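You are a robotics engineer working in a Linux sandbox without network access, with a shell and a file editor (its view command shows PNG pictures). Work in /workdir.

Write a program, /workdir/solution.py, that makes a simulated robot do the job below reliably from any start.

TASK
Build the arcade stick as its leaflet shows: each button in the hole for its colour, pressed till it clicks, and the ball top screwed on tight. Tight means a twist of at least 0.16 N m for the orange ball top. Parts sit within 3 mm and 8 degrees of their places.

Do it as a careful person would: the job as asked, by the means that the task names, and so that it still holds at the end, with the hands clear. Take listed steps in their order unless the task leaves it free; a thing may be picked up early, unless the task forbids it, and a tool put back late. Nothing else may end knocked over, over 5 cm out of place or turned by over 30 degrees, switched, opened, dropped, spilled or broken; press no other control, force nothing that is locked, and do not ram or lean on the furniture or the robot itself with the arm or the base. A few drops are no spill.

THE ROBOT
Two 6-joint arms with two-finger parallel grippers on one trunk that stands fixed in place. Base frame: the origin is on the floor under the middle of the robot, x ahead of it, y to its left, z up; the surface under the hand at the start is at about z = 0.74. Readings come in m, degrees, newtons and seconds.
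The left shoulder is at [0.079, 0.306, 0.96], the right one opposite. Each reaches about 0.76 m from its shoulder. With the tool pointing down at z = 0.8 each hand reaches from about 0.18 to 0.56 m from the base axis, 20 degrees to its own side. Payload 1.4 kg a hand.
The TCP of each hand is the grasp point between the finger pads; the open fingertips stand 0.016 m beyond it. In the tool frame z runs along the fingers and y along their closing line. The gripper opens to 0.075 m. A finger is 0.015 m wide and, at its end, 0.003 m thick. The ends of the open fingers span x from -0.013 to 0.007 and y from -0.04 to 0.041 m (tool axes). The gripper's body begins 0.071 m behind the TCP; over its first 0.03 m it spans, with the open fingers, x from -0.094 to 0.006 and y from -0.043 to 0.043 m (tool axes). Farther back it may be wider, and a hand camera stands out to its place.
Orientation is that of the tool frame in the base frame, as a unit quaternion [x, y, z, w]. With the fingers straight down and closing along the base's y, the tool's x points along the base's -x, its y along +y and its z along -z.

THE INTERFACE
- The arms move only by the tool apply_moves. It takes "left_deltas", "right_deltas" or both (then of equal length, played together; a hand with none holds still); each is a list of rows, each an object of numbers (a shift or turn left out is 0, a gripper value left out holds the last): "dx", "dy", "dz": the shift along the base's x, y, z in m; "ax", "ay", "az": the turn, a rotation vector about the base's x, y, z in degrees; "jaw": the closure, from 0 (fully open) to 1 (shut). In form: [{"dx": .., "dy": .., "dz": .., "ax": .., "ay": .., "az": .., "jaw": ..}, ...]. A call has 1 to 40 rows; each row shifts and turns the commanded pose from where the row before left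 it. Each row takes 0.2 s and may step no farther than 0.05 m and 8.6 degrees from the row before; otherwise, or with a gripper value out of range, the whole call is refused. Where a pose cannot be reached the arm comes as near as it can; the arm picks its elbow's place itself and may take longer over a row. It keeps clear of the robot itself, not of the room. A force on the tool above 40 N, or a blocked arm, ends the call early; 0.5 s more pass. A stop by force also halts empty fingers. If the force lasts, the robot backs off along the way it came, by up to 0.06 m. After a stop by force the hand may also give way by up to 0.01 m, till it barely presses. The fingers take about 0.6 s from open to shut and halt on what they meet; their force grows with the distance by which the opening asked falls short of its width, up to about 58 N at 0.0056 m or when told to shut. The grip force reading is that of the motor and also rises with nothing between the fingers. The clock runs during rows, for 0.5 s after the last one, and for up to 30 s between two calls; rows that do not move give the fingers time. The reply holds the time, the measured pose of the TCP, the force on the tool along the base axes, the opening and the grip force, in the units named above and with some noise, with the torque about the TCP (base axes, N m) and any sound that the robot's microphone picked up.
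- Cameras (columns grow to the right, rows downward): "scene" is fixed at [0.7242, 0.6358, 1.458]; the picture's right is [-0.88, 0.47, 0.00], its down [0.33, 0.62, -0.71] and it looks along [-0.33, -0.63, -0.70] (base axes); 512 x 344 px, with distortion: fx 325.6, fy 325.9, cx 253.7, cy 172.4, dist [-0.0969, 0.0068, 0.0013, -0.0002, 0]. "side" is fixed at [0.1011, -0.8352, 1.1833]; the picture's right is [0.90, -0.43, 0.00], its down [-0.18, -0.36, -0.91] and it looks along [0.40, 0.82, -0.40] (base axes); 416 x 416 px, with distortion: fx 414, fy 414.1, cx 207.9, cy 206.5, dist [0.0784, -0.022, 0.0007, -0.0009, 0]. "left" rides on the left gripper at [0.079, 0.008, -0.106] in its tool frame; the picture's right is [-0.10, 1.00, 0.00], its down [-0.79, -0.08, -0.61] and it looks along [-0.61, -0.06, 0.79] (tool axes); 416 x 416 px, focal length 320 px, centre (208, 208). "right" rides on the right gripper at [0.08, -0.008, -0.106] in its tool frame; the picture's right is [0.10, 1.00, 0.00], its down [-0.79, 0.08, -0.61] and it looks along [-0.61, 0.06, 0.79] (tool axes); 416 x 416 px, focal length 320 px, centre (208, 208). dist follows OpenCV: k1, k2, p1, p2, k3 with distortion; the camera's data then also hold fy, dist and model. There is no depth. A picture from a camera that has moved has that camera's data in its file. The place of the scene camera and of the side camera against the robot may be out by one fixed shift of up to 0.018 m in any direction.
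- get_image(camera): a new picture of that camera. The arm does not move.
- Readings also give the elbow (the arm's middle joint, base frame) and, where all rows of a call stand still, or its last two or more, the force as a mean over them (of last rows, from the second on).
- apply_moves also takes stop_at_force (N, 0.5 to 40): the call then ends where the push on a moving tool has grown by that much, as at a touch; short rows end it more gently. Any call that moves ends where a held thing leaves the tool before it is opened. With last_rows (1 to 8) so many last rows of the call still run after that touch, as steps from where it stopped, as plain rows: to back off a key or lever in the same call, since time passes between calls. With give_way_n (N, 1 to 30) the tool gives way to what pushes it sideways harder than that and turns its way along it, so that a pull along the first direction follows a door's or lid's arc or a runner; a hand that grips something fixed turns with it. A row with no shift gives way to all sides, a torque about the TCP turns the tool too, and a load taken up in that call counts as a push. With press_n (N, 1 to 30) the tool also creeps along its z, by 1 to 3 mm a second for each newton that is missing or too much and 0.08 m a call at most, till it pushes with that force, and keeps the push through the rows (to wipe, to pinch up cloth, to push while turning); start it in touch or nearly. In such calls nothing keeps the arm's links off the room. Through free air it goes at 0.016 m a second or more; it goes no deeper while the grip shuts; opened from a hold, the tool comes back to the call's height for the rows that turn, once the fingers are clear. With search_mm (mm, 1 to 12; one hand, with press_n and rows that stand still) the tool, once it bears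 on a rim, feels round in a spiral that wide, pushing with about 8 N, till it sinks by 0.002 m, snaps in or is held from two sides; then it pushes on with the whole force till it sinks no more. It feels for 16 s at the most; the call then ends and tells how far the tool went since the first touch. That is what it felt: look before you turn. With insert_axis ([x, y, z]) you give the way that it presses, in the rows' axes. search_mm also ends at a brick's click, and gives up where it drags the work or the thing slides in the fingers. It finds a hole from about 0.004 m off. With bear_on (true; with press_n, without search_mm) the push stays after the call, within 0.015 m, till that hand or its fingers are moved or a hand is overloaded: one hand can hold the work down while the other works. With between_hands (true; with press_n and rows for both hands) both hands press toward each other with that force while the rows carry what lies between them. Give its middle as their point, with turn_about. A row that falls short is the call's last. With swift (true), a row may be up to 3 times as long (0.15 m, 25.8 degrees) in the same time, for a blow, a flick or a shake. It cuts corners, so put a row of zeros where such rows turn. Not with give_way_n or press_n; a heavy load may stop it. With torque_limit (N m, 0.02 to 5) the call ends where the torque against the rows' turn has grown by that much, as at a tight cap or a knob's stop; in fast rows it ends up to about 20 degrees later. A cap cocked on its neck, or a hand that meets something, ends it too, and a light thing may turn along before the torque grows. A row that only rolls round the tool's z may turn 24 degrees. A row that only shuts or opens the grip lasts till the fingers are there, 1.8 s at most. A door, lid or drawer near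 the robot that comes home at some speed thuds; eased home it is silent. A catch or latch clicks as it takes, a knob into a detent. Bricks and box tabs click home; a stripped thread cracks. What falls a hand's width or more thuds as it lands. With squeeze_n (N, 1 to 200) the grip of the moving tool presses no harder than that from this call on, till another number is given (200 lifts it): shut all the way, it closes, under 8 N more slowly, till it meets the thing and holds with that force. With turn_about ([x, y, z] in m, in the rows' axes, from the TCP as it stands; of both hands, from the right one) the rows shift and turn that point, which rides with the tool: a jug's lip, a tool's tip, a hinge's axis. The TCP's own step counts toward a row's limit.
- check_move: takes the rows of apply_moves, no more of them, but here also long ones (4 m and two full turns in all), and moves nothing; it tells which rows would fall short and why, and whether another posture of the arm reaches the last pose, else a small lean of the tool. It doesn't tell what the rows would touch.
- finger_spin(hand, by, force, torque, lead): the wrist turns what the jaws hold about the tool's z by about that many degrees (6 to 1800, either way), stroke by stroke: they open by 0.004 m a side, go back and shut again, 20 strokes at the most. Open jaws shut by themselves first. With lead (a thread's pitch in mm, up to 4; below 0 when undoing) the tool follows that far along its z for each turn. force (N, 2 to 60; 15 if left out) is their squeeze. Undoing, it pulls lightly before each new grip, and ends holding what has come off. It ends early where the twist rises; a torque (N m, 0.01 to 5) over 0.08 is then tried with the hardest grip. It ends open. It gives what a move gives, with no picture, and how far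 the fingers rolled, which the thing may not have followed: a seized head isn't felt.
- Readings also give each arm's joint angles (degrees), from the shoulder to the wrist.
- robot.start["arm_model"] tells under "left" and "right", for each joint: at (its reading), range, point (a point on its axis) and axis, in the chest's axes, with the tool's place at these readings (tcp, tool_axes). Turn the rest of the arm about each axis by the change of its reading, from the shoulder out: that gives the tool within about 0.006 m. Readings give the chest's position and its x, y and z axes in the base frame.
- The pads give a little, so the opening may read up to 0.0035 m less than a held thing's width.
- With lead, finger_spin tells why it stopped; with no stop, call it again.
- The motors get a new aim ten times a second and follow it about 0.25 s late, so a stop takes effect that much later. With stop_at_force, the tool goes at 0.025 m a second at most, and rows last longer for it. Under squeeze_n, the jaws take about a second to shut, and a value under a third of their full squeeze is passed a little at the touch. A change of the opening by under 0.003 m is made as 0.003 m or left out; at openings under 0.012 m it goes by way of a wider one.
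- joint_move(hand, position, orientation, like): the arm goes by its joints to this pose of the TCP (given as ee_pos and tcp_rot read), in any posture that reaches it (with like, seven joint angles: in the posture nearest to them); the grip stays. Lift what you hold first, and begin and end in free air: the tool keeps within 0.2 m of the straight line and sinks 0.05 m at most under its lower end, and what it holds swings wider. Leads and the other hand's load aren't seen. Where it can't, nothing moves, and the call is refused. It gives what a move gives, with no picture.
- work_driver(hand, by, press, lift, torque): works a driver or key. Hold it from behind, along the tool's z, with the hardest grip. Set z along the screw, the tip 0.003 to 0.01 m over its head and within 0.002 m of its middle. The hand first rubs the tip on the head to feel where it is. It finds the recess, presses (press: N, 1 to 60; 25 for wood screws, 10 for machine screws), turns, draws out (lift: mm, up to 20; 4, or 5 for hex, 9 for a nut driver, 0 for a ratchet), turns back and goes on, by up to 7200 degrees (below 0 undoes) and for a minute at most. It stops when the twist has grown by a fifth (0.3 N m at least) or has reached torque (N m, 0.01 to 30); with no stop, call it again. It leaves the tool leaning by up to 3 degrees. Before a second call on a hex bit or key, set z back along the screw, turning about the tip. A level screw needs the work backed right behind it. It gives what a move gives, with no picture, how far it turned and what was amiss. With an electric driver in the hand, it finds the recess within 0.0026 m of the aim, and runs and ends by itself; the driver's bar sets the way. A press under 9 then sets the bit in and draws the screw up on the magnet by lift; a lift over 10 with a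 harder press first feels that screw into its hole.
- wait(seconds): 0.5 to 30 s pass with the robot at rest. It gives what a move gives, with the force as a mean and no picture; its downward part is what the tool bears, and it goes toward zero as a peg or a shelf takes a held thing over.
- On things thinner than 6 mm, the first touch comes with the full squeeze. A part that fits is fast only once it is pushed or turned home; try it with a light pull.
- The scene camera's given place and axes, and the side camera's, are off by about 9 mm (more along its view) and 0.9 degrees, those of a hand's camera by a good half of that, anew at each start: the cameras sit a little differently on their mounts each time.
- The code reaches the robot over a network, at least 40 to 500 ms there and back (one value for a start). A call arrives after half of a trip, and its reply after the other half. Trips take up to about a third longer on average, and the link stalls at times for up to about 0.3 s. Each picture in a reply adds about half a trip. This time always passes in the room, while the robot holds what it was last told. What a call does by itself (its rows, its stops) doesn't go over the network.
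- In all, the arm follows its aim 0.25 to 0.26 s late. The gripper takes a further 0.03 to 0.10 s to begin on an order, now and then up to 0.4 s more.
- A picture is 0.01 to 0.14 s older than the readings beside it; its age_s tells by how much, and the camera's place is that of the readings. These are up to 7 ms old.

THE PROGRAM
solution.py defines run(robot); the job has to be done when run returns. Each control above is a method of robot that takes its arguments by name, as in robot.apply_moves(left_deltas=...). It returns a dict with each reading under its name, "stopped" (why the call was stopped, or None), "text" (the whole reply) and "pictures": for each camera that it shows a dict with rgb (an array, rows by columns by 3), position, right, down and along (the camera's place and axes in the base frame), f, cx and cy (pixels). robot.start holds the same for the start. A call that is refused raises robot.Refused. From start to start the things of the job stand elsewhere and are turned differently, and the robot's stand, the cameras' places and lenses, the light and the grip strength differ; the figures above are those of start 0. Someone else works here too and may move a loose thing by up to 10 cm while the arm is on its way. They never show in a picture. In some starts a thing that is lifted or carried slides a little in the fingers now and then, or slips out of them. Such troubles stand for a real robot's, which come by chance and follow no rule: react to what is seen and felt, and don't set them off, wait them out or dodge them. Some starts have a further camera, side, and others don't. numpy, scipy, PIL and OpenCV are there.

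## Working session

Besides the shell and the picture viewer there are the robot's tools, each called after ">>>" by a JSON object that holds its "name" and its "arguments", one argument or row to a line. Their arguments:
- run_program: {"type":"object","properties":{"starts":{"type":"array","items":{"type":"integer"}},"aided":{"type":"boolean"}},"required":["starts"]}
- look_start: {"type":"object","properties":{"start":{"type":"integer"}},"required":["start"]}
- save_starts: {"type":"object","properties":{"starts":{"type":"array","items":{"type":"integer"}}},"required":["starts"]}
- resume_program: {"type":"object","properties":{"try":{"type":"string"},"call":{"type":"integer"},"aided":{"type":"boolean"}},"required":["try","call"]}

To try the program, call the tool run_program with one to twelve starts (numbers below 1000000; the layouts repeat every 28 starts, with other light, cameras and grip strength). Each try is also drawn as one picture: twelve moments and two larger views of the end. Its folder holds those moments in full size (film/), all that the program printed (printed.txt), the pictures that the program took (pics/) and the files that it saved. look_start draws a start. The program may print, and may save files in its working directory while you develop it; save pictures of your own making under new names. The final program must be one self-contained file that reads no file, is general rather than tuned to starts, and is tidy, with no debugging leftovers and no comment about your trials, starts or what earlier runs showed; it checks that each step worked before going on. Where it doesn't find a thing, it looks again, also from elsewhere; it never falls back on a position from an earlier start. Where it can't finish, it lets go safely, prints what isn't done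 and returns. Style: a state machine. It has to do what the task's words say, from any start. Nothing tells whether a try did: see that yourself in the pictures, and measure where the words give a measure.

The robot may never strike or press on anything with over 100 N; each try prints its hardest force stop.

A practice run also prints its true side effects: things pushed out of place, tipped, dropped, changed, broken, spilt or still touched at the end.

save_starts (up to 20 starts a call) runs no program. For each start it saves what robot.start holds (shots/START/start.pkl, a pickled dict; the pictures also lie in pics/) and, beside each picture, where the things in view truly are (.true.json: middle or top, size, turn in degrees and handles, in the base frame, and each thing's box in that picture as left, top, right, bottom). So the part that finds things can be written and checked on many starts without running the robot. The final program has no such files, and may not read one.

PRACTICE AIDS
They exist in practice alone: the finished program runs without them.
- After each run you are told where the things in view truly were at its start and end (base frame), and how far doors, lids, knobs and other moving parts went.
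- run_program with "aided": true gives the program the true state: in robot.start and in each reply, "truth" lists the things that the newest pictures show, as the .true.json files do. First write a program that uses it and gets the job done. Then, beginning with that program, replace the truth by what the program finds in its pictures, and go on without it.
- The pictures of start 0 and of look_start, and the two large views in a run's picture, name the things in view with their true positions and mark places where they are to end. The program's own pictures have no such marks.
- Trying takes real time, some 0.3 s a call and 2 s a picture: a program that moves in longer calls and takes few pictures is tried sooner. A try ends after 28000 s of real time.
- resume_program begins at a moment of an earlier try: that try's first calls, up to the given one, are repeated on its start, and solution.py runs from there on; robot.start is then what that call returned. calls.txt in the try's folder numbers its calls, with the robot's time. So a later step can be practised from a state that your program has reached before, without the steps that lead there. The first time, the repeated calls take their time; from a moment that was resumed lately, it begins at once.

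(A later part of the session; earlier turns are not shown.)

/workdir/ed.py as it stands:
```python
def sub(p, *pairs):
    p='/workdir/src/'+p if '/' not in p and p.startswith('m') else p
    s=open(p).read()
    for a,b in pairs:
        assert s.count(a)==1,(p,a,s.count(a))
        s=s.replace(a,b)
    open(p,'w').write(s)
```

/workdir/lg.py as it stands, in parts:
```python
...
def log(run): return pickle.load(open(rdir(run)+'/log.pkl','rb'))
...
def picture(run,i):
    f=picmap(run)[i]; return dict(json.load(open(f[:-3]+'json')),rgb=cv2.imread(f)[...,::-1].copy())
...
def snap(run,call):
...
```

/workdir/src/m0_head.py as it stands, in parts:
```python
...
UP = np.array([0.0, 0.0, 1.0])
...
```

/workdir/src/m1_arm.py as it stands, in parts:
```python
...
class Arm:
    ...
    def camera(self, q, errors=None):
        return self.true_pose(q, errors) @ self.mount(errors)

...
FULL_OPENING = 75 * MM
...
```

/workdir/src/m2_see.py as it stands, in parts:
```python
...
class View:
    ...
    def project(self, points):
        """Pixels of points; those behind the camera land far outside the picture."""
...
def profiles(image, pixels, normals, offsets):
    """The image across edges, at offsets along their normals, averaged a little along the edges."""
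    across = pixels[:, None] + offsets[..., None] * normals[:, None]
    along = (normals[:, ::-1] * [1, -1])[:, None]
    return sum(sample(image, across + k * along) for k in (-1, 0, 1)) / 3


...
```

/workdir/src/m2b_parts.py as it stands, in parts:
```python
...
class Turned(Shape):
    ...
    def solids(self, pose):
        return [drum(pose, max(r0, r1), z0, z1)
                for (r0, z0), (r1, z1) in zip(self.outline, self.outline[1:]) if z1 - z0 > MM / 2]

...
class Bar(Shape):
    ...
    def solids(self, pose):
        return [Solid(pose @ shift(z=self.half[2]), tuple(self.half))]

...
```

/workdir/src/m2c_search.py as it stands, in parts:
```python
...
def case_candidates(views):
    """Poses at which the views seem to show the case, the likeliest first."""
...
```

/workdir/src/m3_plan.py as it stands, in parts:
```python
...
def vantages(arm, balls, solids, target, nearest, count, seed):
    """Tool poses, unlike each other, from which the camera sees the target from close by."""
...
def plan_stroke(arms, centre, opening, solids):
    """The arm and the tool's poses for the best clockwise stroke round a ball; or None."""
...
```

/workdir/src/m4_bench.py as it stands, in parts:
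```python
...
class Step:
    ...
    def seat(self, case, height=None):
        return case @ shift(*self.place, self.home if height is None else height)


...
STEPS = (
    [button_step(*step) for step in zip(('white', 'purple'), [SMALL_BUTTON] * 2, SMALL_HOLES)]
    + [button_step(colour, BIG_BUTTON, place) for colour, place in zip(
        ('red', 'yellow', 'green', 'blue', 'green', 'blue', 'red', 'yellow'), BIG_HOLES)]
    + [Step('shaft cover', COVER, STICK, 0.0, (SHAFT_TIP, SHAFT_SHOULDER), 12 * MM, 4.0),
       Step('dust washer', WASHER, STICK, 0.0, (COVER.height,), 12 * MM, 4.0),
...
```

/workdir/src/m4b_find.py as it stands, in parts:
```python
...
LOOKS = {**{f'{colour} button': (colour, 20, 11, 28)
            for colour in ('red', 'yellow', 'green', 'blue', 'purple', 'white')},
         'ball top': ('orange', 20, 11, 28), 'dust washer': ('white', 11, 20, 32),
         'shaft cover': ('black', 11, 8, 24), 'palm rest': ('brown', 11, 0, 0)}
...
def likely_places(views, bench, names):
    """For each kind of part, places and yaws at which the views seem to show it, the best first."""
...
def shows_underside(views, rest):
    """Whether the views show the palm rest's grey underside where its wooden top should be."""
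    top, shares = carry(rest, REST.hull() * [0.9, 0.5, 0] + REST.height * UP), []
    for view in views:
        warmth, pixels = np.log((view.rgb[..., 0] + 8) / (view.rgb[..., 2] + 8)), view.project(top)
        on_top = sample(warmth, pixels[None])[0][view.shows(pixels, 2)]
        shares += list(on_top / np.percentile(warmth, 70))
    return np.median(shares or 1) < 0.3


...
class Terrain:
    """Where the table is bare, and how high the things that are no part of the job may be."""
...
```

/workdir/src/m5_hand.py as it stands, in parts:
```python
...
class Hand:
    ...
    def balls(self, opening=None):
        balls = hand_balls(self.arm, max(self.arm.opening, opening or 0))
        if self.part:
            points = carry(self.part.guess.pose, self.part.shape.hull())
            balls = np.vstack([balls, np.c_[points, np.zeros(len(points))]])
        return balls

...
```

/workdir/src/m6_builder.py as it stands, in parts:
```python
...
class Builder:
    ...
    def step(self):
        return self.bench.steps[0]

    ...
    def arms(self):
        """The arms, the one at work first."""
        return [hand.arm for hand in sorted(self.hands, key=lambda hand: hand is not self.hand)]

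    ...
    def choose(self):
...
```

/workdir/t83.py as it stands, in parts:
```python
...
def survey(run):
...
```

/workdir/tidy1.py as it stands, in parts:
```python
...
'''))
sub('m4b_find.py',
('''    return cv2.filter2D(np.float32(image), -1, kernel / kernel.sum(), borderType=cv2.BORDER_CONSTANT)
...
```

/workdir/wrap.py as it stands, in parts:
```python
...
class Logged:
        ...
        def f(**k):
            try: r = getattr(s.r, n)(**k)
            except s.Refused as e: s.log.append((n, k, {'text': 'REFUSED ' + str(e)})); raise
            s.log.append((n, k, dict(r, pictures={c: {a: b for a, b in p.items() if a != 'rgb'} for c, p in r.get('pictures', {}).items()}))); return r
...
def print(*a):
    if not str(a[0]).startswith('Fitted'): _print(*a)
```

```bash
cd /workdir && grep -v colour runs/046_start165/trace.txt | sed -n '/shaft cover/,$p' | cut -c1-220
```

```text
375-375 choose 0s  === shaft cover 
375-380 study 5s 0.14/1.6 0.36/4.2 0.27/2.3 0.18/2.1 0.19/2.7 0.19/2.1 
380-380 plan 3s  left cost 7.5 lean 35 direct
380-408 make_room 57s  
408-408 plan 2s  left cost 7.5 lean 35 direct
408-408 plan 0s  left cost 1.7 lean 15 direct
408-417 pick 6s 0.80/0.7 0.75/0.7 0.74/0.9 
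417-426 bring 5s 0.55/0.7 0.55/0.4 0.55/0.3 
426-427 inspect 1s 0.67/0.6 0.67/1.6 
427-427 choose 0s  === dust washer 
427-431 study 3s 0.06/2.7 0.17/0.7 -0.01/0.7 0.05/2.3 0.01/1.9 0.08/2.2 
431-431 plan 1s  left cost 14.1 lean 35 direct
431-442 pick 5s 0.79/0.6 0.77/0.8 0.83/0.9 0.81/0.8 
442-450 bring 6s 0.72/1.0 0.73/0.6 0.73/0.6 
450-451 inspect 1s 0.76/1.2 0.76/1.7 
451-451 choose 0s  === ball top 
451-460 study 6s 0.71/2.1 0.82/1.5 0.75/1.1 0.31/0.6 0.70/1.0 0.71/1.8 
460-460 plan 0s  left cost 14.1 lean 35 direct
460-460 plan 3s  right cost 29.3 lean 55 direct
460-468 pick 8s 0.71/0.9 0.61/3.1 0.29/3.4 SETBACK the ball top is not where it was seen
468-471 recover 2s  
471-473 reassess 2s  
473-481 search 6s 0.74/0.6 0.69/1.7 0.81/0.7 
481-481 choose 0s  === ball top 
481-490 study 7s 0.68/0.8 0.78/0.9 0.68/0.7 0.52/0.6 0.67/1.1 0.71/0.8 
490-490 plan 3s  right cost 35.5 lean 55 spot
490-500 pick 6s 0.75/1.0 0.58/3.7 0.60/5.6 0.31/3.0 0.30/3.2 SETBACK the ball top is not where it was seen
500-503 recover 1s  
503-505 reassess 2s  
505-513 search 6s 0.61/1.8 0.70/0.8 0.79/0.8 
513-513 choose 0s  === ball top 
513-521 study 7s 0.66/1.6 0.73/0.7 0.73/0.5 0.35/2.2 0.66/1.5 0.73/0.7 
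521-521 plan 3s  right cost 42.0 lean 55 spot
521-527 pick 6s 0.73/1.4 0.62/3.8 0.31/4.5 SETBACK the ball top is not where it was seen
527-530 recover 2s  
530-532 reassess 2s  
532-540 search 6s 0.63/2.1 0.71/2.0 0.75/0.6 
540-540 choose 0s  === ball top 
540-549 study 7s 0.79/0.8 0.78/0.5 0.70/0.6 0.50/0.9 0.53/0.8 0.33/0.5 
549-549 plan 3s  right cost 47.3 lean 55 spot
549-558 pick 6s 0.70/0.8 0.60/2.9 0.45/5.0 0.16/3.3 SETBACK the ball top is not where it was seen
558-561 recover 1s  
561-563 reassess 2s  
563-571 search 6s 0.72/0.9 0.66/0.6 0.82/0.9 
571-571 choose 0s  === ball top 
571-580 study 8s 0.66/1.8 0.81/0.7 0.71/0.4 0.35/3.2 0.66/1.8 0.36/0.6 
580-580 plan 3s  right cost 53.6 lean 55 spot
580-587 pick 5s 0.73/1.0 0.61/3.4 0.32/4.2 SETBACK the ball top is not where it was seen
587-590 recover 1s  
590-592 reassess 2s  
592-600 search 6s 0.73/0.9 0.66/0.7 0.81/0.8 
600-600 choose 0s  === ball top 
600-609 study 7s 0.67/1.6 0.72/1.7 0.73/0.9 0.72/1.6 0.67/1.5 0.45/0.9 
609-609 plan 3s  right cost 62.4 lean 55 spot
609-618 pick 6s 0.69/1.2 0.63/3.6 0.33/3.5 0.30/3.6 SETBACK the ball top is not where it was seen
618-621 recover 1s  
621-623 reassess 1s  
623-631 search 5s 0.73/0.9 0.71/1.1 0.69/1.8 
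631-631 choose 0s  === ball top 
631-639 study 6s 0.66/1.7 0.80/0.3 0.71/0.5 0.48/1.1 0.66/1.6 0.33/2.6 
639-639 plan 3s  right cost 66.6 lean 55 spot
639-654 pick 8s 0.70/1.2 0.61/3.2 0.38/4.0 0.33/2.8 0.33/3.1 0.31/1.3 SETBACK the fingers have missed the ball top
654-657 recover 1s  
657-659 reassess 2s  
659-668 search 6s 0.72/0.8 0.73/0.9 0.77/1.2 
668-668 choose 0s  === ball top 
668-676 study 6s 0.65/1.7 0.78/0.9 0.72/0.6 0.38/1.6 0.69/1.3 0.65/1.7 
676-676 plan 0s  SETBACK the ball top is out of reach
676-679 recover 1s  
679-681 reassess 1s  
681-689 search 6s 0.76/0.9 0.76/1.5 0.82/0.9 
689-689 choose 0s  === ball top 
689-698 study 7s 0.62/1.7 0.81/0.8 0.68/0.6 0.54/0.4 0.57/1.7 0.62/1.6 
698-698 plan 0s  SETBACK the ball top is out of reach
698-701 recover 1s  
701-703 reassess 2s  
703-711 search 6s 0.69/0.6 0.75/0.8 0.72/0.5 
711-711 choose 0s  === ball top 
711-719 study 5s 0.71/1.1 0.74/0.9 0.70/0.6 0.71/0.9 0.55/0.3 0.71/1.0 
719-719 plan 0s  SETBACK the ball top is out of reach
719-724 finish 3s  
```

```bash
cd /workdir && free -m; nproc; cat /sys/fs/cgroup/memory.max /sys/fs/cgroup/memory.peak /sys/fs/cgroup/memory.events 2>&1; dmesg 2>&1 | tail -5; df -h /workdir /tmp; du -sh runs; tail -22 runs/046_start167/calls.txt | tr '\n' ';'; echo; tail -22 runs/046_start178/calls.txt| tr '\n' ';'; ls -la --time-style=full-iso runs/046_start167/ runs/046_start178; ls -lat --time-style=full-iso runs/046_start167/pics | head -4;  ls -lat --time-style=full-iso runs/046_start178/pics | head -4
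```

```text
               total        used        free      shared  buff/cache   available
Mem:            3984         375        3357          13         506        3608
Swap:              0           0           0
2
cat: /sys/fs/cgroup/memory.max: No such file or directory
cat: /sys/fs/cgroup/memory.peak: No such file or directory
cat: /sys/fs/cgroup/memory.events: No such file or directory
bash: line 407: dmesg: command not found
Filesystem      Size  Used Avail Use% Mounted on
/dev/vda        252G   11G   71G  13% /
/dev/vda        252G   11G   71G  13% /
8.4G	runs
138 310.5 s apply_moves;139 310.6 s get_image;140 313.9 s apply_moves;141 314.0 s get_image;142 316.5 s apply_moves;143 316.5 s get_image;144 317.4 s apply_moves;145 318.4 s apply_moves;146 320.2 s apply_moves;147 325.4 s apply_moves;148 327.2 s apply_moves;149 327.2 s get_image;150 330.4 s apply_moves;151 331.4 s apply_moves;152 332.1 s apply_moves;153 333.1 s apply_moves;154 334.9 s apply_moves;155 335.0 s get_image;156 336.3 s apply_moves;157 338.5 s apply_moves;158 341.7 s apply_moves;159 343.4 s apply_moves;
320 772.9 s apply_moves;321 773.2 s get_image;322 774.5 s apply_moves;323 775.9 s apply_moves;324 778.0 s apply_moves;325 783.7 s apply_moves;326 785.5 s apply_moves;327 785.8 s get_image;328 789.8 s apply_moves;329 791.0 s apply_moves;330 792.0 s apply_moves;331 793.3 s apply_moves;332 795.4 s apply_moves;333 795.8 s get_image;334 802.2 s apply_moves;335 804.9 s apply_moves;336 808.4 s apply_moves;337 810.4 s apply_moves;338 813.3 s apply_moves;339 813.7 s get_image;340 819.0 s apply_moves;341 819.3 s get_image;runs/046_start167/:
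total 1448
drwxr-xr-x   4 agent agent    4096 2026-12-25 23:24:44.241216166 +0000 .
drwxr-xr-x 161 agent agent    4096 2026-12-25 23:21:10.285208346 +0000 ..
-rw-r--r--   1 agent agent    3520 1970-01-01 00:00:00.000000000 +0000 calls.txt
drwxr-xr-x   2 agent agent    4096 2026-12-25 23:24:43.273216130 +0000 film
-rw-r--r--   1 agent agent 1318488 1970-01-01 00:00:00.000000000 +0000 film.png
drwxr-xr-x   2 agent agent    4096 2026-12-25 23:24:12.678414005 +0000 pics
-rw-r--r--   1 agent agent      53 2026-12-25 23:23:48.614017529 +0000 printed.txt
-rw-r--r--   1 agent agent  137637 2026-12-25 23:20:58.193269077 +0000 solution.py

runs/046_start178:
total 1420
drwxr-xr-x   4 agent agent    4096 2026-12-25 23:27:21.437221911 +0000 .
drwxr-xr-x 161 agent agent    4096 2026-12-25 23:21:10.285208346 +0000 ..
-rw-r--r--   1 agent agent    7814 1970-01-01 00:00:00.000000000 +0000 calls.txt
drwxr-xr-x   2 agent agent    4096 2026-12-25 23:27:18.877221817 +0000 film
-rw-r--r--   1 agent agent 1279452 1970-01-01 00:00:00.000000000 +0000 film.png
drwxr-xr-x   2 agent agent   12288 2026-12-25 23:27:03.353926352 +0000 pics
-rw-r--r--   1 agent agent       0 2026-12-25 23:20:49.256707400 +0000 printed.txt
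-rw-r--r--   1 agent agent  137637 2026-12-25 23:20:48.919948450 +0000 solution.py
total 14812
drwxr-xr-x 4 agent agent   4096 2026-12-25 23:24:44.241216166 +0000 ..
drwxr-xr-x 2 agent agent   4096 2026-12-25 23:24:12.678414005 +0000 .
-rw-r--r-- 1 agent agent    198 1970-01-01 00:00:00.000000000 +0000 000_left.json
total 26672
drwxr-xr-x 4 agent agent   4096 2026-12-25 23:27:21.437221911 +0000 ..
drwxr-xr-x 2 agent agent  12288 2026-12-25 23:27:03.353926352 +0000 .
-rw-r--r-- 1 agent agent    199 1970-01-01 00:00:00.000000000 +0000 000_left.json
```

```bash
cd /workdir && cat src/m2_see.py
```

```text
# ---------------------------------------------------------------------------------------------
# Pictures, and fitting models to them

BY_HAND, BY_THING = 1, 2       # marks for what is hidden in a picture


def camera_pose(picture):
    axes = np.transpose([picture['right'], picture['down'], picture['along']])
    return rigid(Rotation.from_matrix(axes).as_matrix(), picture['position'])


class View:
    """A picture with the pose of its camera; from a hand camera, also with the arm's state."""

    def __init__(self, picture, arm=None):
        self.rgb = self.raw = np.asarray(picture['rgb'], np.float32)
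        self.grey = self.rgb.mean(2)
        self.size = np.array(self.grey.shape[::-1])
        self.focal = np.array([picture['f'], picture.get('fy', picture['f'])])
        self.centre = np.array([picture['cx'], picture['cy']]) - 0.5
        self.distortion = np.array(picture.get('dist', np.zeros(5)), float)
        self.pose, self.arm = camera_pose(picture), arm
        self.hidden, self.field = np.zeros(self.grey.shape, np.uint8), None
        if arm:
            reading = shift(*-arm.picture_offset) @ self.pose @ invert(arm.given_mount)
            self.q, self.opening = arm.chain.inverse(reading), arm.opening
            self.relocate()

    def relocate(self):
        """Takes the camera's pose and colour balance from its arm, and masks the hand."""
        self.pose, self.rgb = self.arm.camera(self.q), self.raw * np.float32(self.arm.gains)
        self.hidden[:] = 0
        self.hide((carry(self.tool, piece) for piece in hand_pieces(self.opening)), BY_HAND)

    @property
    def tool(self):
        return self.pose @ invert(self.arm.mount())

    @property
    def eye(self):
        return self.pose[:3, 3]

    def project(self, points):
        """Pixels of points; those behind the camera land far outside the picture."""
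        local = (points - self.eye) @ self.pose[:3, :3]
        flat = local[..., :2] / np.maximum(local[..., 2:], 0.2 * length(local)[..., None])
        if self.distortion.any():
            k1, k2, p1, p2, k3 = self.distortion
            x, y = flat[..., 0], flat[..., 1]
            r = np.minimum(x * x + y * y, 1.5)
            gain = 1 + r * (k1 + r * (k2 + r * k3))
            flat = np.stack([x * gain + 2 * p1 * x * y + p2 * (r + 2 * x * x),
                             y * gain + 2 * p2 * x * y + p1 * (r + 2 * y * y)], -1)
        return flat * self.focal + self.centre

    def rays(self, pixels):
        matrix = np.array([[self.focal[0], 0, self.centre[0]], [0, self.focal[1], self.centre[1]],
                           [0, 0, 1]])
        flat = cv2.undistortPoints(np.reshape(pixels, (-1, 1, 2)).astype(float), matrix,
                                   self.distortion)[:, 0]
        return unit(np.c_[flat, np.ones(len(flat))] @ self.pose[:3, :3].T)

    def on_level(self, pixels, height):
        rays = self.rays(pixels)
        return self.eye + rays * (height - self.eye[2]) / np.minimum(rays[:, 2:], -1e-3)

    def hide(self, pieces, mark):
        """Masks the outlines of convex pieces."""
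        for piece in pieces:
            hull = cv2.convexHull(np.rint(self.project(piece) * 8).astype(np.int32))
            cv2.fillConvexPoly(self.hidden, hull, mark, shift=3)

    def without(self, pieces):
        """The same view with further pieces masked."""
        view = copy.copy(self)
        view.hidden = self.hidden.copy()
        view.hide(pieces, BY_THING)
        return view

    def frames(self, pixels, margin):
        return ((pixels >= margin) & (pixels <= self.size - 1 - margin)).all(-1)

    def shows(self, pixels, margin, mark=BY_HAND):
        """Whether pixels lie in the picture and clear of what is masked, from that mark on."""
        mask = cv2.dilate(self.hidden, np.ones((2 * margin + 1, 2 * margin + 1), np.uint8))
        u, v = np.moveaxis(np.rint(np.clip(pixels, 0, self.size - 1)).astype(int), -1, 0)
        return self.frames(pixels, margin) & (mask[v, u] < mark)


def sample(image, pixels, smooth=cv2.INTER_CUBIC):
    """The image at an array (n x m x 2) of pixels."""
    return cv2.remap(image, pixels.astype(np.float32), None, smooth,
                     borderMode=cv2.BORDER_REPLICATE)


def profiles(image, pixels, normals, offsets):
    """The image across edges, at offsets along their normals, averaged a little along the edges."""
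    across = pixels[:, None] + offsets[..., None] * normals[:, None]
    along = (normals[:, ::-1] * [1, -1])[:, None]
    return sum(sample(image, across + k * along) for k in (-1, 0, 1)) / 3


def peaks(score, offsets):
    """For each row of scores, the index of its peak and the offset there, between the steps."""
    index = np.clip(score.argmax(1), 1, len(offsets) - 2)
    before, at, after = (score[np.arange(len(index)), index + k] for k in (-1, 0, 1))
    fraction = np.clip(0.5 * (before - after) / np.minimum(before - 2 * at + after, -1e-9), -1, 1)
    return index, offsets[index] + fraction * (offsets[1] - offsets[0])


def best_of(results, count):
    """Of pairs of a score and a pose, the poses with the highest scores."""
    return [pose for _, pose in sorted(results, key=lambda result: -result[0])[:count]]


def normals_of(view, points, tangents):
    """Pixels of points on lines, and the lines' normals in the picture."""
    pixels = view.project(points)
    along = unit(view.project(points + 1e-4 * tangents) - pixels)
    return pixels, along[:, ::-1] * [1, -1]


@dataclass
class Edges:
    """Model points, the pixels where their edges were found, and how many were looked for."""
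    points: np.ndarray
    pixels: np.ndarray
    normals: np.ndarray
    sought: int


@dataclass
class Fit(Guess):
    seen: np.ndarray       # the pose as it looks, with the picture's bias
    matched: int
    sought: int
    surprise: float        # how many standard deviations the pose lies from the guess
    score: float = 0.0

    @property
    def share(self):
        return self.matched / max(self.sought, 1)

    @property
    def merit(self):
        return self.score - 0.004 * self.surprise ** 2


def fit_model(views, guess, find_edges, reaches, start=None, bias=np.zeros((6, 0))):
    """Fits a model's pose to pictures.

    find_edges(view, pose, reach) looks for the model's edges within so many pixels; it begins
    at start, if that is given. The columns of bias are steps by which the model may seem off.
    """
    pose, doubt = guess.pose if start is None else start, np.c_[guess.doubt, bias]
    count, scales = doubt.shape[1], np.r_[[1 / MM] * 3, [0.5 / DEG] * 3]
    x = np.linalg.lstsq(np.vstack([doubt * scales[:, None], 0.1 * np.eye(count)]),
                        np.r_[step_between(guess.pose, pose) * scales, np.zeros(count)], None)[0]
    for reach in reaches:
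        found = [(view, find_edges(view, pose, reach)) for view in views]
        for scale in (reach / 2, reach / 4, max(reach / 8, 0.35)):
            trials = displaced(guess.pose, (x + 1e-3 * np.eye(count + 1, count, -1)) @ doubt.T)
            misses = np.concatenate([((view.project(carry(trials, edges.points)) - edges.pixels)
                                      * edges.normals).sum(-1) for view, edges in found], 1)
            miss, slope = misses[0], (misses[1:] - misses[0]) / 1e-3
            weighted = slope / (1 + (miss / scale) ** 2) / max(scale, 0.6) ** 2
            information = weighted @ slope.T + np.eye(count)
            x = x - np.linalg.solve(information, weighted @ miss + x)
        pose = displaced(guess.pose, doubt @ x)
    own = guess.doubt.shape[1]
    return Fit(displaced(guess.pose, guess.doubt @ x[:own]),
               guess.doubt @ np.linalg.cholesky(np.linalg.inv(information)[:own, :own]), pose,
               int((abs(miss) < 0.8).sum()), sum(edges.sought for _, edges in found), length(x))


# -- the fingers

def finger_points(points, opening):
    """Points of a finger (mm; y from its pad outward) for both fingers, in the tool's frame."""
    points = np.array(points, float) * MM + [0, opening / 2, 0]
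    return [points, points * [1, -1, 1]]


def hand_pieces(opening):
    """Convex pieces that cover the hand as its camera sees it."""
    tip = [(6, 0, 15.5), (-6, 0, 15.5), (6, 3, 15), (-6, 3, 15), (-10.6, 0, 10), (6, 8.6, -16),
           (6, 0, -16), (-30.3, 0, -20)]
    root = [(6, 8.6, -16), (6, 0, -16), (-30.3, 0, -20), (6, 14.5, -28), (6, 24, -50),
            (6, 32, -72), (6, -2, -72), (-65, 0, -72)]
    body = box_corners((-94, -60, -100), (6, 60, -62)) * MM
    return finger_points(tip, opening) + finger_points(root, opening) + [body]


FINGER_EDGES = [((-30.3, 0, -20), (-10.6, 0, 10), 14), ((-3, 0, 15), (4, 0, 15), 3),
                ((6, 3.8, 8), (6, 8.6, -16), 14), ((5.85, 14.5, -28), (6.3, 23.2, -50), 8)]


def find_finger_edges(view, pose, reach):
    """The outline of the dark fingers against what is brighter."""
    local = np.vstack([np.linspace(a, b, n) for a, b, n in FINGER_EDGES])
    tangents = np.vstack([np.tile(unit(np.subtract(b, a)), (n, 1)) for a, b, n in FINGER_EDGES])
    points = np.vstack(finger_points(local, view.opening))
    tangents = np.vstack([tangents, tangents * [-1, 1, -1]])
    pixels, normals = normals_of(view, carry(pose, points), tangents @ pose[:3, :3].T)
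    offsets = np.arange(-reach - 1, reach + 1.01, 0.25)
    values = profiles(view.grey, pixels, normals, offsets)
    rise = values[:, 8:] - values[:, :-8]
    _, offset = peaks(rise, offsets[4:-4])
    good = rise.max(1) > 8
    return Edges(points[good], (pixels + offset[:, None] * normals)[good], normals[good], len(good))


# -- the case

def case_lines():
    """Points along the light lines printed on the case, with their tangents and widths."""
    rows = []
    for (x, y), radius in RINGS:
        angle = np.linspace(0, 2 * np.pi, int(radius / (0.6 * MM)), endpoint=False)
        c, s, zero = np.cos(angle), np.sin(angle), 0 * angle
        rows.append(np.c_[x + radius * c, y + radius * s, zero, -s, c, zero, zero + 1.2 * MM])
    for first, last, y, width in STRIPES:
        rows.append([(x, y, 0, 1, 0, 0, width)
                     for x in np.arange(first + 5 * MM, last - 4 * MM, 9 * MM)])
    rows = np.vstack(rows)
    return rows[:, :3], rows[:, 3:6], rows[:, 6]


CASE_LINES = case_lines()
WIDE_DOUBT = columns(*[15 * MM] * 3, *[4 * DEG] * 3)


def find_case_lines(view, pose, reach):
    points, tangents, widths = CASE_LINES
    places, tangents = carry(pose, points), tangents @ pose[:3, :3].T
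    pixels, normals = normals_of(view, places, tangents)
    sideways = view.project(places + np.cross(tangents, pose[:3, 2]) * widths[:, None] / 2) - pixels
    half = np.maximum(abs((sideways * normals).sum(1)), 1.0)
    seen = view.shows(pixels, margin=4)
    if not seen.any():
        return Edges(points[seen], pixels[seen], normals[seen], 0)
    points, pixels, normals, half = points[seen], pixels[seen], normals[seen], half[seen, None]
    offsets = np.arange(-reach - 0.5, reach + 0.51, 0.5)
    a, b, c, d = (profiles(view.grey, pixels, normals, offsets + k)
                  for k in (-half - 0.8, -half + 0.8, half - 0.8, half + 0.8))
    contrast = np.minimum(b - a, c - d) / (np.maximum(a, d) + 8)
    clearness = np.minimum(contrast, 0.6) + 0.05 * contrast
    best, _ = peaks(clearness - 0.1 * abs(offsets) / reach, offsets)
    near = abs(offsets - offsets[best, None]) <= 1.5
    index, offset = peaks((b - a + c - d) * near, offsets)
    good = contrast[np.arange(len(index)), index] > 0.1
    return Edges(points[good], (pixels + offset[:, None] * normals)[good], normals[good], len(good))


def ridge_image(view):
    """High where the picture has thin, light lines."""
    light = cv2.GaussianBlur(np.log(view.grey + 8), (0, 0), 0.7)
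    ridges = np.minimum(light - cv2.morphologyEx(light, cv2.MORPH_OPEN, np.ones((7, 7))), 0.5)
    return ridges * (view.hidden == 0)


def lock_on_case(view, guess):
    """Tries poses of the case within the doubt; returns those whose rings best meet light lines."""
    ridges = ridge_image(view)
    ridges = cv2.GaussianBlur(ridges, (0, 0), 2) - cv2.GaussianBlur(ridges, (0, 0), 8)
    slide, pad = 20, 64
    ridges = np.pad(cv2.resize(ridges, None, fx=0.5, fy=0.5, interpolation=cv2.INTER_AREA), pad)
    windows = np.lib.stride_tricks.sliding_window_view(ridges, (2 * slide + 1,) * 2)
    points = CASE_LINES[0][CASE_LINES[2] < 2 * MM][::2]
    draws = np.random.default_rng(0).normal(size=(120, guess.doubt.shape[1])) * 1.3
    results = []
    for pose in displaced(guess.pose, np.vstack([0 * draws[0], draws]) @ guess.doubt.T):
        pixels = view.project(carry(pose, points))
        corner = np.rint(pixels / 2 - 0.25).astype(int) + pad - slide
        keep = ((corner >= 0) & (corner < windows.shape[1::-1])).all(1)
        if keep.sum() < 20:
            continue
        score = windows[corner[keep, 1], corner[keep, 0]].sum(0)
        v, u = np.unravel_index(score.argmax(), score.shape)
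        middle = pixels[keep].mean(0)
        old, new = view.rays([middle, middle + 2 * np.array([u - slide, v - slide])])
        swing = transfer(view.eye, pose[:3, 3])[:, 3:] @ np.cross(old, new)
        results.append((score.max(), displaced(pose, swing)))
    return best_of(results, 3)


@dataclass
class Sighting:
    """The camera's pose against the case, with its covariance, at some joint readings."""
    q: np.ndarray
    camera: np.ndarray
    noise: np.ndarray


def fit_case(view, case):
    """The case as a hand's view shows it, where it is expected within the guess; or None."""
    origin = case.pose[:3, 3]
    guess = case.widened(transfer(view.eye, origin) @ view.arm.doubt(view.q))
    middle = view.on_level(view.centre, origin[2])[0]
    blur = np.linalg.norm((transfer(origin, middle) @ guess.doubt)[:3])
    if blur < 3 * MM:
        fits = [fit_model([view], guess, find_case_lines, (6, 4, 3, 2, 2))]
    else:
        fits = [fit_model([view], Guess(start, WIDE_DOUBT), find_case_lines, (6, 5, 4, 3, 2, 2))
                for start in lock_on_case(view, guess)]
    return max(fits, key=lambda fit: fit.matched, default=None)


def sight_case(view, case):
    """Measures the camera against the case, which is expected within the guess; or None."""
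    fit = fit_case(view, case)
    if fit is not None:
        fit = fit_model([view], Guess(fit.pose, WIDE_DOUBT), find_case_lines, (2, 2, 2))
    if fit is None or fit.matched < 70 or fit.share < 0.65:
        return None
    doubt = np.c_[transfer(fit.pose[:3, 3], view.eye) @ fit.doubt, view.arm.play(view.q)]
    return Sighting(view.q, invert(fit.pose) @ view.pose, doubt @ doubt.T)


def fit_fingers(arm, views):
    """Measures the camera's pose on the tool from the outline of the fingers."""
    for view in views:
        view.pose = arm.given_mount
    doubt = transfer(arm.given_mount[:3, 3], np.zeros(3)) * ERROR_SPREAD[MOUNT] * 2
    reaches = 20, 14, 8, 5, 3, 2, 2
    fits = [fit_model(views, Guess(shift(*start), doubt), find_finger_edges, reaches)
            for start in np.vstack([np.zeros(3), np.eye(3), -np.eye(3)]) * 5 * MM]
    fit = max(fits, key=lambda fit: fit.matched)
    for view in views:
        view.relocate()
    if fit.share < 0.3:
        return None
    mount = invert(fit.pose) @ arm.given_mount
    doubt = np.c_[fit.doubt * np.sqrt(len(views)), columns(*[0.1 * MM] * 3, 0, 0, 0)]
    doubt = transfer(np.zeros(3), mount[:3, 3]) @ doubt
    return mount, np.linalg.inv(np.linalg.cholesky(doubt @ doubt.T))
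```

```bash
cd /workdir && cat src/m3_plan.py
```

```text
# ---------------------------------------------------------------------------------------------
# Keeping clear of things

def finger_surface():
    """Points on a finger (mm), each with the room that it needs."""
    points = []
    for z in (16, 10, 3, -5, -14, -24, -36, -48, -60):
        far = np.interp(z, (-60, -20, 10, 16), (-92, -43, -11, -7))
        thick = np.interp(z, (-50, -28, -16, 8, 16), (23, 14.5, 8.6, 3.8, 3))
        far_thick = np.interp(z, (-50, -24, 16), (23, 8, 3))
        room = np.interp(z, (-60, -48, 3), (7, 5, 0))
        for t in np.linspace(0, 1, int((6.5 - far) / (7 + room * 2)) + 2):
            x = 6.5 + t * (far - 6.5)
            points.append((x, thick + t * (far_thick - thick), z, room))
            if t in (0, 1):
                points.append((x, 0, z, room))
    return np.array(points)


FINGER_SURFACE = finger_surface()
FINGER_ROOM = 12 * MM      # by which the fingers open wider than a part
BODY_BALLS = np.array([(x, y, -94, 33) for x in (-72, -44, -16) for y in (-28, 28)]
                      + [(-44, 0, -135, 55)] + [(x, 0, -125, 12) for x in (22, 44, 66)]) * MM
HOUSING = shift(z=-24 * MM)      # the camera's body is behind its lens


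def hand_balls(arm, opening):
    """Balls (x, y, z, radius) in the tool's frame that cover the hand and its camera."""
    fingers = [np.c_[points, FINGER_SURFACE[:, 3] * MM]
               for points in finger_points(FINGER_SURFACE[:, :3], opening)]
    lens, housing = arm.given_mount[:3, 3], (arm.given_mount @ HOUSING)[:3, 3]
    return np.vstack(fingers + [BODY_BALLS, np.r_[lens, 6 * MM], np.r_[housing, 16 * MM]])


def link_balls(arm, q):
    """Balls along the forearm and the wrist, for a stack of joint readings."""
    elbow, forearm, wrist = np.moveaxis(arm.chain.joint_places(q), -2, 0)
    places = np.stack([elbow + t * (forearm - elbow) for t in np.linspace(0, 1, 5)] + [wrist], -2)
    return places, np.full(6, 55 * MM)


def clearance(arm, q, balls, solids, limit=20 * MM):
    """For each of a stack of joint readings, the least room between arm and things, up to limit."""
    links, link_radii = link_balls(arm, q)
    points = np.concatenate([carry(arm.true_pose(q), balls[:, :3]), links], 1).reshape(-1, 3)
    radii = np.tile(np.r_[balls[:, 3], link_radii], len(q))
    room = np.minimum(points[:, 2] - radii - TABLE, limit)
    middles, spans = points.T.astype(np.float32, 'C'), np.float32(radii + limit)
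    low, high = middles - spans, middles + spans
    lowest, highest = low.min(1, initial=np.inf), high.max(1, initial=-np.inf)
    for solid in solids:
        first, last = np.float32(solid.bounds)
        if (lowest < last).all() and (highest > first).all():
            near = np.flatnonzero(((low < last[:, None]) & (high > first[:, None])).all(0))
            room[near] = np.minimum(room[near], solid.distance(points[near]) - radii[near])
    return room.reshape(len(q), len(balls) + len(link_radii)).min(1)


def apart(first, last):
    """How far the hand moves, at the most, between joint readings."""
    return abs(last - first) @ [0.6, 0.6, 0.4, 0.25, 0.2, 0.12]


def between(first, last, spacing):
    """Joint readings from first (left out) to last, no farther apart than spacing."""
    return np.linspace(first, last, int(apart(first, last) / spacing) + 2)[1:]


def detours(arm, q):
    """Joint readings by which a path may leave q: lifted, high up, then ever farther at random."""
    pose = arm.true_pose(q)
    outward = unit((pose[:3, 3] - arm.chain.base) * [1, 1, 0])
    lifts = np.array([(40, 0), (40, 40), (80, 20), (80, 80), (0, 60), (130, 130)]) * MM
    high = tool_pose(arm.chain.base + 0.3 * outward + UP, bearing(outward), 10 * DEG)
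    steps = np.random.default_rng(0).normal(np.r_[0.7 * UP, 0, 0, 0], 1, (50, 6))
    steps *= np.repeat([60 * MM, 15 * DEG], 3) * np.linspace(0.3, 1.5, len(steps))[:, None]
    return arm.joints_for(np.array([*rigid(np.eye(3), lifts @ [UP, -outward]) @ pose, high,
                                    *displaced(pose, steps)]))


def find_path(arm, start, goal, balls, solids, margin):
    """Joint readings that lead from start to goal, clear of all things by the margin; or None."""
    ends = np.array([start, goal])
    spare = clearance(arm, ends, balls, solids) - 1.5 * MM

    def free(first, last):
        steps = between(first, last, 12 * MM)
        needed = (spare + apart(steps[:, None], ends) / 8).min(1, initial=margin)
        return (clearance(arm, steps, balls, solids) >= needed).all()

    def route_to(q, routes):
        nearest = sorted(routes, key=lambda route: apart(route[-1], q))[:4]
        return next((route for route in nearest if free(route[-1], q)), None)

    def corners():
        trees = [[start]], [[goal]]
        for pair in zip(detours(arm, start), detours(arm, goal)):
            for k, q in enumerate(pair):
                if arm.slack(q) > DEG and (own := route_to(q, trees[k])):
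                    trees[k].append(own + [q])
                    if other := route_to(q, trees[1 - k]):
                        return (own + [q] + other[::-1])[::1 - 2 * k]
        return None

    route = [start, goal] if free(start, goal) else corners()
    if route is None:
        return None
    path = []
    while len(route) > 1:
        skip = next((k for k in range(len(route) - 1, 1, -1) if free(route[0], route[k])), 1)
        path += list(between(route[0], route[skip], 2.5 * margin))
        route = route[skip:]


def vantages(arm, balls, solids, target, nearest, count, seed):
    """Tool poses, unlike each other, from which the camera sees the target from close by."""
    rng, n = np.random.default_rng(seed), 4000
    headings = bearing(target - arm.chain.base) + rng.uniform(-80, 80, n) * DEG
    tools = (tool_pose(np.zeros(3), headings, rng.uniform(-35, 40, n) * DEG)
             @ turn('x', rng.uniform(-15, 15, n) * DEG))
    cameras, distances = tools @ arm.mount(), nearest + rng.uniform(0, 0.6, n) ** 2
    aims = unit(cameras[:, :3, 2] - 0.3 * cameras[:, :3, 1])
    tools[:, :3, 3] = (target + rng.normal(size=(n, 3)) * [1, 1, 0] * distances[:, None] / 10
                       - aims * distances[:, None] - cameras[:, :3, 3])
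    q = arm.joints_for(tools)
    good = np.flatnonzero((arm.slack(q) > 4 * DEG) & (aims[:, 2] < -0.4))
    nearest_first, good = good[np.argsort(distances[good])], []
    for batch in filter(len, np.array_split(nearest_first, len(nearest_first) // 400 + 1)):
        batch = batch[clearance(arm, q[batch], balls, solids, 40 * MM) > 35 * MM]
        rays = target - aims[batch, None] * np.linspace(35 * MM, distances[batch], 10).T[..., None]
        good += list(batch[np.min([solid.distance(rays) for solid in solids], (0, 2)) > 0])
        if len(good) > 120:
            break
    if not good:
        return []
    q = q[good] * [3, 2, 2, 1, 1.5, 0.7]
    chosen = [length(q - q.mean(0)).argmin()]
    while len(chosen) < min(count, len(q)):
        chosen.append(length(q[:, None] - q[chosen]).min(1).argmax())
    return list(tools[good][chosen])


# ---------------------------------------------------------------------------------------------
# Choosing how to move a part

HOVER = 50 * MM
TRANSFER_COST = 5.0
HEADING_STEP = 4 * DEG


def on_table(pose):
    return pose[..., 2, 3] < TABLE + CASE_HEIGHT - 12 * MM


def on_rails(washer):
    return abs(washer[2, 3] - TABLE - RAILS_HEIGHT) < 6 * MM and tilt_of(washer) < 5 * DEG


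def way_up(tool):
    """The direction in which the hand comes to a part and leaves: over the case, straight up."""
    return unit(UP - tool[..., :3, 2] * on_table(tool)[..., None])


def posture_costs(arm, tools, opening, solids, care=0.0):
    """What speaks against each of a stack of tool poses; care is the extra weight of their lean."""
    costs = np.full(len(tools), np.inf)
    index = np.flatnonzero(tilt_of(tools) > np.pi - 64 * DEG)
    if len(index):
        index = index[arm.slack(arm.joints_for(tools[index])) > DEG]
    if not len(index):
        return costs
    rises = way_up(tools[index]) * np.array([0, 0.4, 1])[:, None, None] * HOVER
    q = arm.joints_for(rigid(np.eye(3), rises) @ tools[index])
    slack = arm.slack(q).min(0)
    room = clearance(arm, q.reshape(-1, 6), hand_balls(arm, opening), solids, 12 * MM)
    room = room.reshape(3, -1).min(0)
    lean = np.pi - tilt_of(tools[index])
    costs[index] = (9 * np.maximum(1 - slack / (9 * DEG), 0) ** 4 + 8 * (1 - room / (12 * MM)) ** 2
                    + (lean / (40 * DEG)) ** 2 + care * (lean / (30 * DEG)) ** 2
                    + ((q[0, :, 4] - np.pi / 2) / (45 * DEG)) ** 2 + (q[0, :, 5] / (100 * DEG)) ** 2
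                    + np.where((room < -0.5 * MM) | (slack < 0), np.inf, 0))
    for pose in arm.shunned:
        costs += 6 * is_near(pose, tools, 30 * MM, 20 * DEG)
    return costs


def holding_costs(arm, shape, pose, solids, care=0.0):
    """For each grasp, what speaks against holding a part so at this pose, and the tool's pose."""
    racked = shape is WASHER and on_rails(pose)
    if isinstance(shape, Turned) and not racked:
        favoured = UP if np.sin(tilt_of(pose)) > 0.14 else pose[:3, 3] - arm.chain.base
        pose = pose @ turn('z', bearing(favoured @ pose[:3, :3]))
    slants = shape.slants if on_table(pose) else np.zeros(1)
    slanted = shift(*shape.middle) @ turn('x', slants) @ shift(*-shape.middle)
    tools = ((pose @ shape.likes)[:, None] @ slanted).reshape(-1, 1, 4, 4) @ shape.grasps
    costs = posture_costs(arm, tools.reshape(-1, 4, 4), shape.width + FINGER_ROOM, solids, care)
    costs = costs.reshape(tools.shape[:2])
    costs += np.tile(abs(slants) / (2 * DEG), len(shape.likes))[:, None]
    if racked:         # the pads must not pinch the rails' corners along with the washer
        corner = abs(tools[..., :2, 1] @ pose[:2, :2]) @ RAILS_HALF
        costs += np.maximum(corner - 16 * MM, 0) / (0.2 * MM)
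    best = costs.argmin(0), np.arange(len(shape.grasps))
    return costs[best], tools[best]


@cache
def grasp_costs(arm, shape):
    """What speaks against each grasp, wherever the part is."""
    balls = hand_balls(arm, shape.width + FINGER_ROOM)
    room = [solid.distance(carry(shape.grasps, balls[:, :3])) - balls[:, 3]
            for solid in shape.solids(np.eye(4))]
    return np.where(np.min(room, (0, 2)) > 0, shape.grasp_costs, np.inf)


@dataclass
class Transfer:
    """One arm takes a part with the tool at a pose, and brings it to a spot or else to its seat."""
    cost: float
    arm: Arm
    take: np.ndarray
    spot: np.ndarray


def plan_transfer(arms, step, pose, seat, find_spots, solids, direct=True):
    """The first transfer on the cheapest way from where a part is to its seat.

    The way may lead over spots: poses at which the part is set down and taken anew. Unless
    direct is true, it has to lead over one at which the part stands upright.
    """
    shape = step.shape

    def options(pose, care=0.0):
        costs, tools = zip(*(holding_costs(arm, shape, pose, solids, care) for arm in arms))
        return np.concatenate(costs), np.concatenate(tools)

    taking, takes = options(pose)
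    grasping = np.concatenate([grasp_costs(arm, shape) for arm in arms])
    seating = options(seat, step.care)[0] + grasping
    onward, goals = seating + (0 if direct else np.inf), np.full(len(seating), -1)
    least_by_spot = taking.min() + seating.min() + TRANSFER_COST + 1
    spots = find_spots() if (taking + onward).min() > least_by_spot else []
    if spots:
        resting = np.array([options(spot)[0] for spot in spots])
        trusted = np.array([[direct or tilt_of(spot) < DEG] for spot in spots])
        for _ in range(3):
            remaining = (resting + np.where(trusted, np.minimum(seating, onward), onward)).min(1)
            by_spot = resting + grasping + TRANSFER_COST + remaining[:, None]
            better = by_spot.min(0) < onward
            onward[better], goals[better] = by_spot.min(0)[better], by_spot.argmin(0)[better]
    k = (taking + onward).argmin()
    return Transfer(taking[k] + onward[k], arms[k // len(shape.grasps)], takes[k],
                    spots[goals[k]] if goals[k] >= 0 else None)


def plan_delivery(arm, part, goals, solids, care=0.0):
    """The best pose of the tool at which the part that it holds is at one of the goals; or None."""
    likes = part.shape.likes
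    if isinstance(part.shape, Turned):
        likes = (likes[:, None] @ turn('z', np.arange(5) * 3 * DEG)).reshape(-1, 4, 4)
    tools = (np.reshape(goals, (-1, 1, 4, 4)) @ likes @ invert(part.guess.pose)).reshape(-1, 4, 4)
    costs = posture_costs(arm, tools, part.shape.width + FINGER_ROOM, solids, care)
    return tools[costs.argmin()] if np.isfinite(costs).any() else None


def tools_about(arm, point, beyond, pitches):
    """Tool poses (pitches x headings, clockwise) that have a point so far beyond their TCP."""
    headings = bearing(point - arm.chain.base) + np.arange(27, -28, -1) * HEADING_STEP
    return tool_pose(point, headings, np.array(pitches)[:, None] * DEG) @ shift(z=-beyond)


def plan_touch(arms, point, beyond, opening, solids):
    """The arm and the tool's pose, as upright as may be, with which to get at a point; or None.

    The first of the arms is preferred.
    """
    plans = []
    for arm in arms:
        tools = tools_about(arm, point, beyond, range(-30, 61, 5))[:, ::3].reshape(-1, 4, 4)
        costs = posture_costs(arm, tools, opening, solids, care=2) + 2 * (arm is not arms[0])
        plans += [(costs.min(), arm, tools[costs.argmin()])] * bool(np.isfinite(costs).any())
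    return min(plans, key=lambda plan: plan[0])[1:] if plans else None


def plan_stroke(arms, centre, opening, solids):
    """The arm and the tool's poses for the best clockwise stroke round a ball; or None."""
    plans = []
    for arm in arms:
        for tools in tools_about(arm, centre, 7 * MM, range(-12, 50, 6)):
            costs = posture_costs(arm, tools, opening, solids)
            runs, _ = ndimage.label(costs < 5.5)
            longest = runs == np.bincount(runs, runs > 0).argmax()
            if runs.any() and longest.sum() > 8:
                merit = min(longest.sum(), 40) / (2 + costs[longest].mean())
                plans.append((merit, arm, tools[longest][-40:]))
    return max(plans, key=lambda plan: plan[0])[1:] if plans else None


def dragged(case, way):
    """About where the case ends when it is slid over the table by its shaft."""
    for _ in range(8):
        lever = case[:3, :2] @ STICK
        spin = np.cross(lever, way / 8) / (0.125 ** 2 + lever @ lever)
        case = displaced(case, np.r_[way / 8 - np.cross(spin, lever), spin])
    return case
```

```bash
cd /workdir && python3 - <<'E'
from ed import sub
sub('m2_see.py',
('''        self.rgb = self.raw = np.asarray(picture['rgb'], np.float32)
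        self.grey = self.rgb.mean(2)
        self.size = np.array(self.grey.shape[::-1])
''','''        self.raw, self.gains = np.asarray(picture['rgb']), np.ones(3)
        self.size = np.array(self.raw.shape[1::-1])
'''),
('np.zeros(self.grey.shape, np.uint8), None','np.zeros(self.raw.shape[:2], np.uint8), None'),
('''        self.pose, self.rgb = self.arm.camera(self.q), self.raw * np.float32(self.arm.gains)
''','''        self.pose, self.gains = self.arm.camera(self.q), self.arm.gains
'''),
('''    @property
    def tool(self):
''','''    @property
    def rgb(self):
        return cv2.transform(np.float32(self.raw), np.diag(self.gains))

    @property
    def grey(self):
        return cv2.transform(np.float32(self.raw), np.full((1, 3), 1 / 3))

    @property
    def tool(self):
'''),
('''    offsets = np.arange(-reach - 0.5, reach + 0.51, 0.5)
    a, b, c, d = (profiles(view.grey, pixels''','''    offsets, grey = np.arange(-reach - 0.5, reach + 0.51, 0.5), view.grey
    a, b, c, d = (profiles(grey, pixels'''))
sub('m4b_find.py',('''        warmth, pixels = np.log((view.rgb[..., 0] + 8) / (view.rgb[..., 2] + 8)), view.project(top)
''','''        warmth, pixels = np.log(view.rgb + 8) @ np.float32([1, 0, -1]), view.project(top)
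'''))
E
python3 lint.py
cat > t103.py <<'E'
import resource,tracemalloc
rss=lambda: resource.getrusage(0).ru_maxrss/1024
from t83 import *
print('base',rss())
b,V,T=survey('046_start165'); print('log+views',rss(),len(V))
t=time.time(); [V[0].rgb for _ in range(100)]; print('rgb ms',(time.time()-t)*10); t=time.time(); [V[0].grey for _ in range(100)]; print('grey ms',(time.time()-t)*10, V[0].grey.shape, V[0].rgb.dtype)
tracemalloc.start()
def m(n,f):
    tracemalloc.reset_peak(); t=time.time(); f(); print(n,'peak %.0f'%(tracemalloc.get_traced_memory()[1]/1e6),'rss %.0f'%rss(),'%.1fs'%(time.time()-t))
b.views=V
m('cand',lambda:case_candidates(V[:3]))
m('stock',b.take_stock)
m('vant',lambda:vantages(b.arms[0],b.hand.balls(FULL_OPENING),b.bench.solids(),b.bench.case[:3,3],0.2,4,1))
for c in (97,375,431,460):
    b=snap('046_start165',c+0); b.choose(); m('plan %d'%c,b.plan)
b.bench.fitted=STEPS[:13]; b.choose(); m('plan rest',b.plan)
m('stroke',lambda:plan_stroke(b.arms,b.step.seat(b.bench.case)[:3,3]+0.05*UP,0.05,b.bench.solids()))
E
OMP_NUM_THREADS=1 python3 t103.py
```

```text
unused globals {'_', 'button_step', 'run'}
unused attrs set()
unused methods set()
long [] trailing [] lines 2763 blank3 0
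base 95.15625
log+views 153.32421875 43
rgb ms 0.5488872528076172
grey ms 0.21728277206420898 (416, 416) float32
cand peak 12 rss 346 2.6s
stock peak 124 rss 346 19.1s
vant peak 14 rss 346 0.1s
plan 97 peak 127 rss 346 0.5s
plan 375 peak 241 rss 453 1.8s
plan 431 peak 182 rss 453 0.8s
plan 460 peak 159 rss 453 3.0s
plan rest peak 246 rss 466 0.4s
stroke peak 37 rss 466 0.3s
```

```bash
cd /workdir && cat > t104.py <<'E'
from t83 import *
import tracemalloc
b,V,T=survey('046_start165')
from collections import defaultdict
P=defaultdict(float); last=[None]
def tr(frame,ev,arg):
    if 'src/m' not in frame.f_code.co_filename: return None
    def loc(frame,ev,arg):
        pk=tracemalloc.get_traced_memory()[1]/1e6
        if last[0]: P[last[0]]=max(P[last[0]],pk)
        tracemalloc.reset_peak(); last[0]=(frame.f_code.co_name,frame.f_lineno); return loc
    return loc
def m(f):
    P.clear(); tracemalloc.start(); sys.settrace(tr); f(); sys.settrace(None); tracemalloc.stop(); print([(k,round(v)) for k,v in sorted(P.items(),key=lambda x:-x[1])[:8]])
m(lambda:Terrain(V[::3],b.bench))
b.bench.loose=[]
m(lambda:likely_places(V[::5],b.bench,list(LOOKS)))
b=snap('046_start165',460); b.choose(); m(b.plan)
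E
OMP_NUM_THREADS=1 python3 t104.py; sed -n '1,140p' src/m0_head.py | grep -n "class Solid" -A45
```

```text
[(('room_on_table', 354), 124), (('length', 90), 71), (('distance', 157), 67), (('distance', 155), 67), (('distance', 159), 67), (('distance', 158), 65), (('distance', 156), 64), (('__init__', 407), 41)]
[(('length', 90), 57), (('likely_places', 128), 39), (('colour_maps', 90), 29), (('averaged', 32), 27), (('project', 63), 26), (('likely_places', 132), 26), (('averaged', 33), 26), (('bar_votes', 108), 26)]
[(('room_on_table', 354), 119), (('length', 90), 68), (('distance', 157), 65), (('distance', 155), 65), (('distance', 159), 65), (('distance', 412), 64), (('distance', 158), 63), (('distance', 413), 62)]
```

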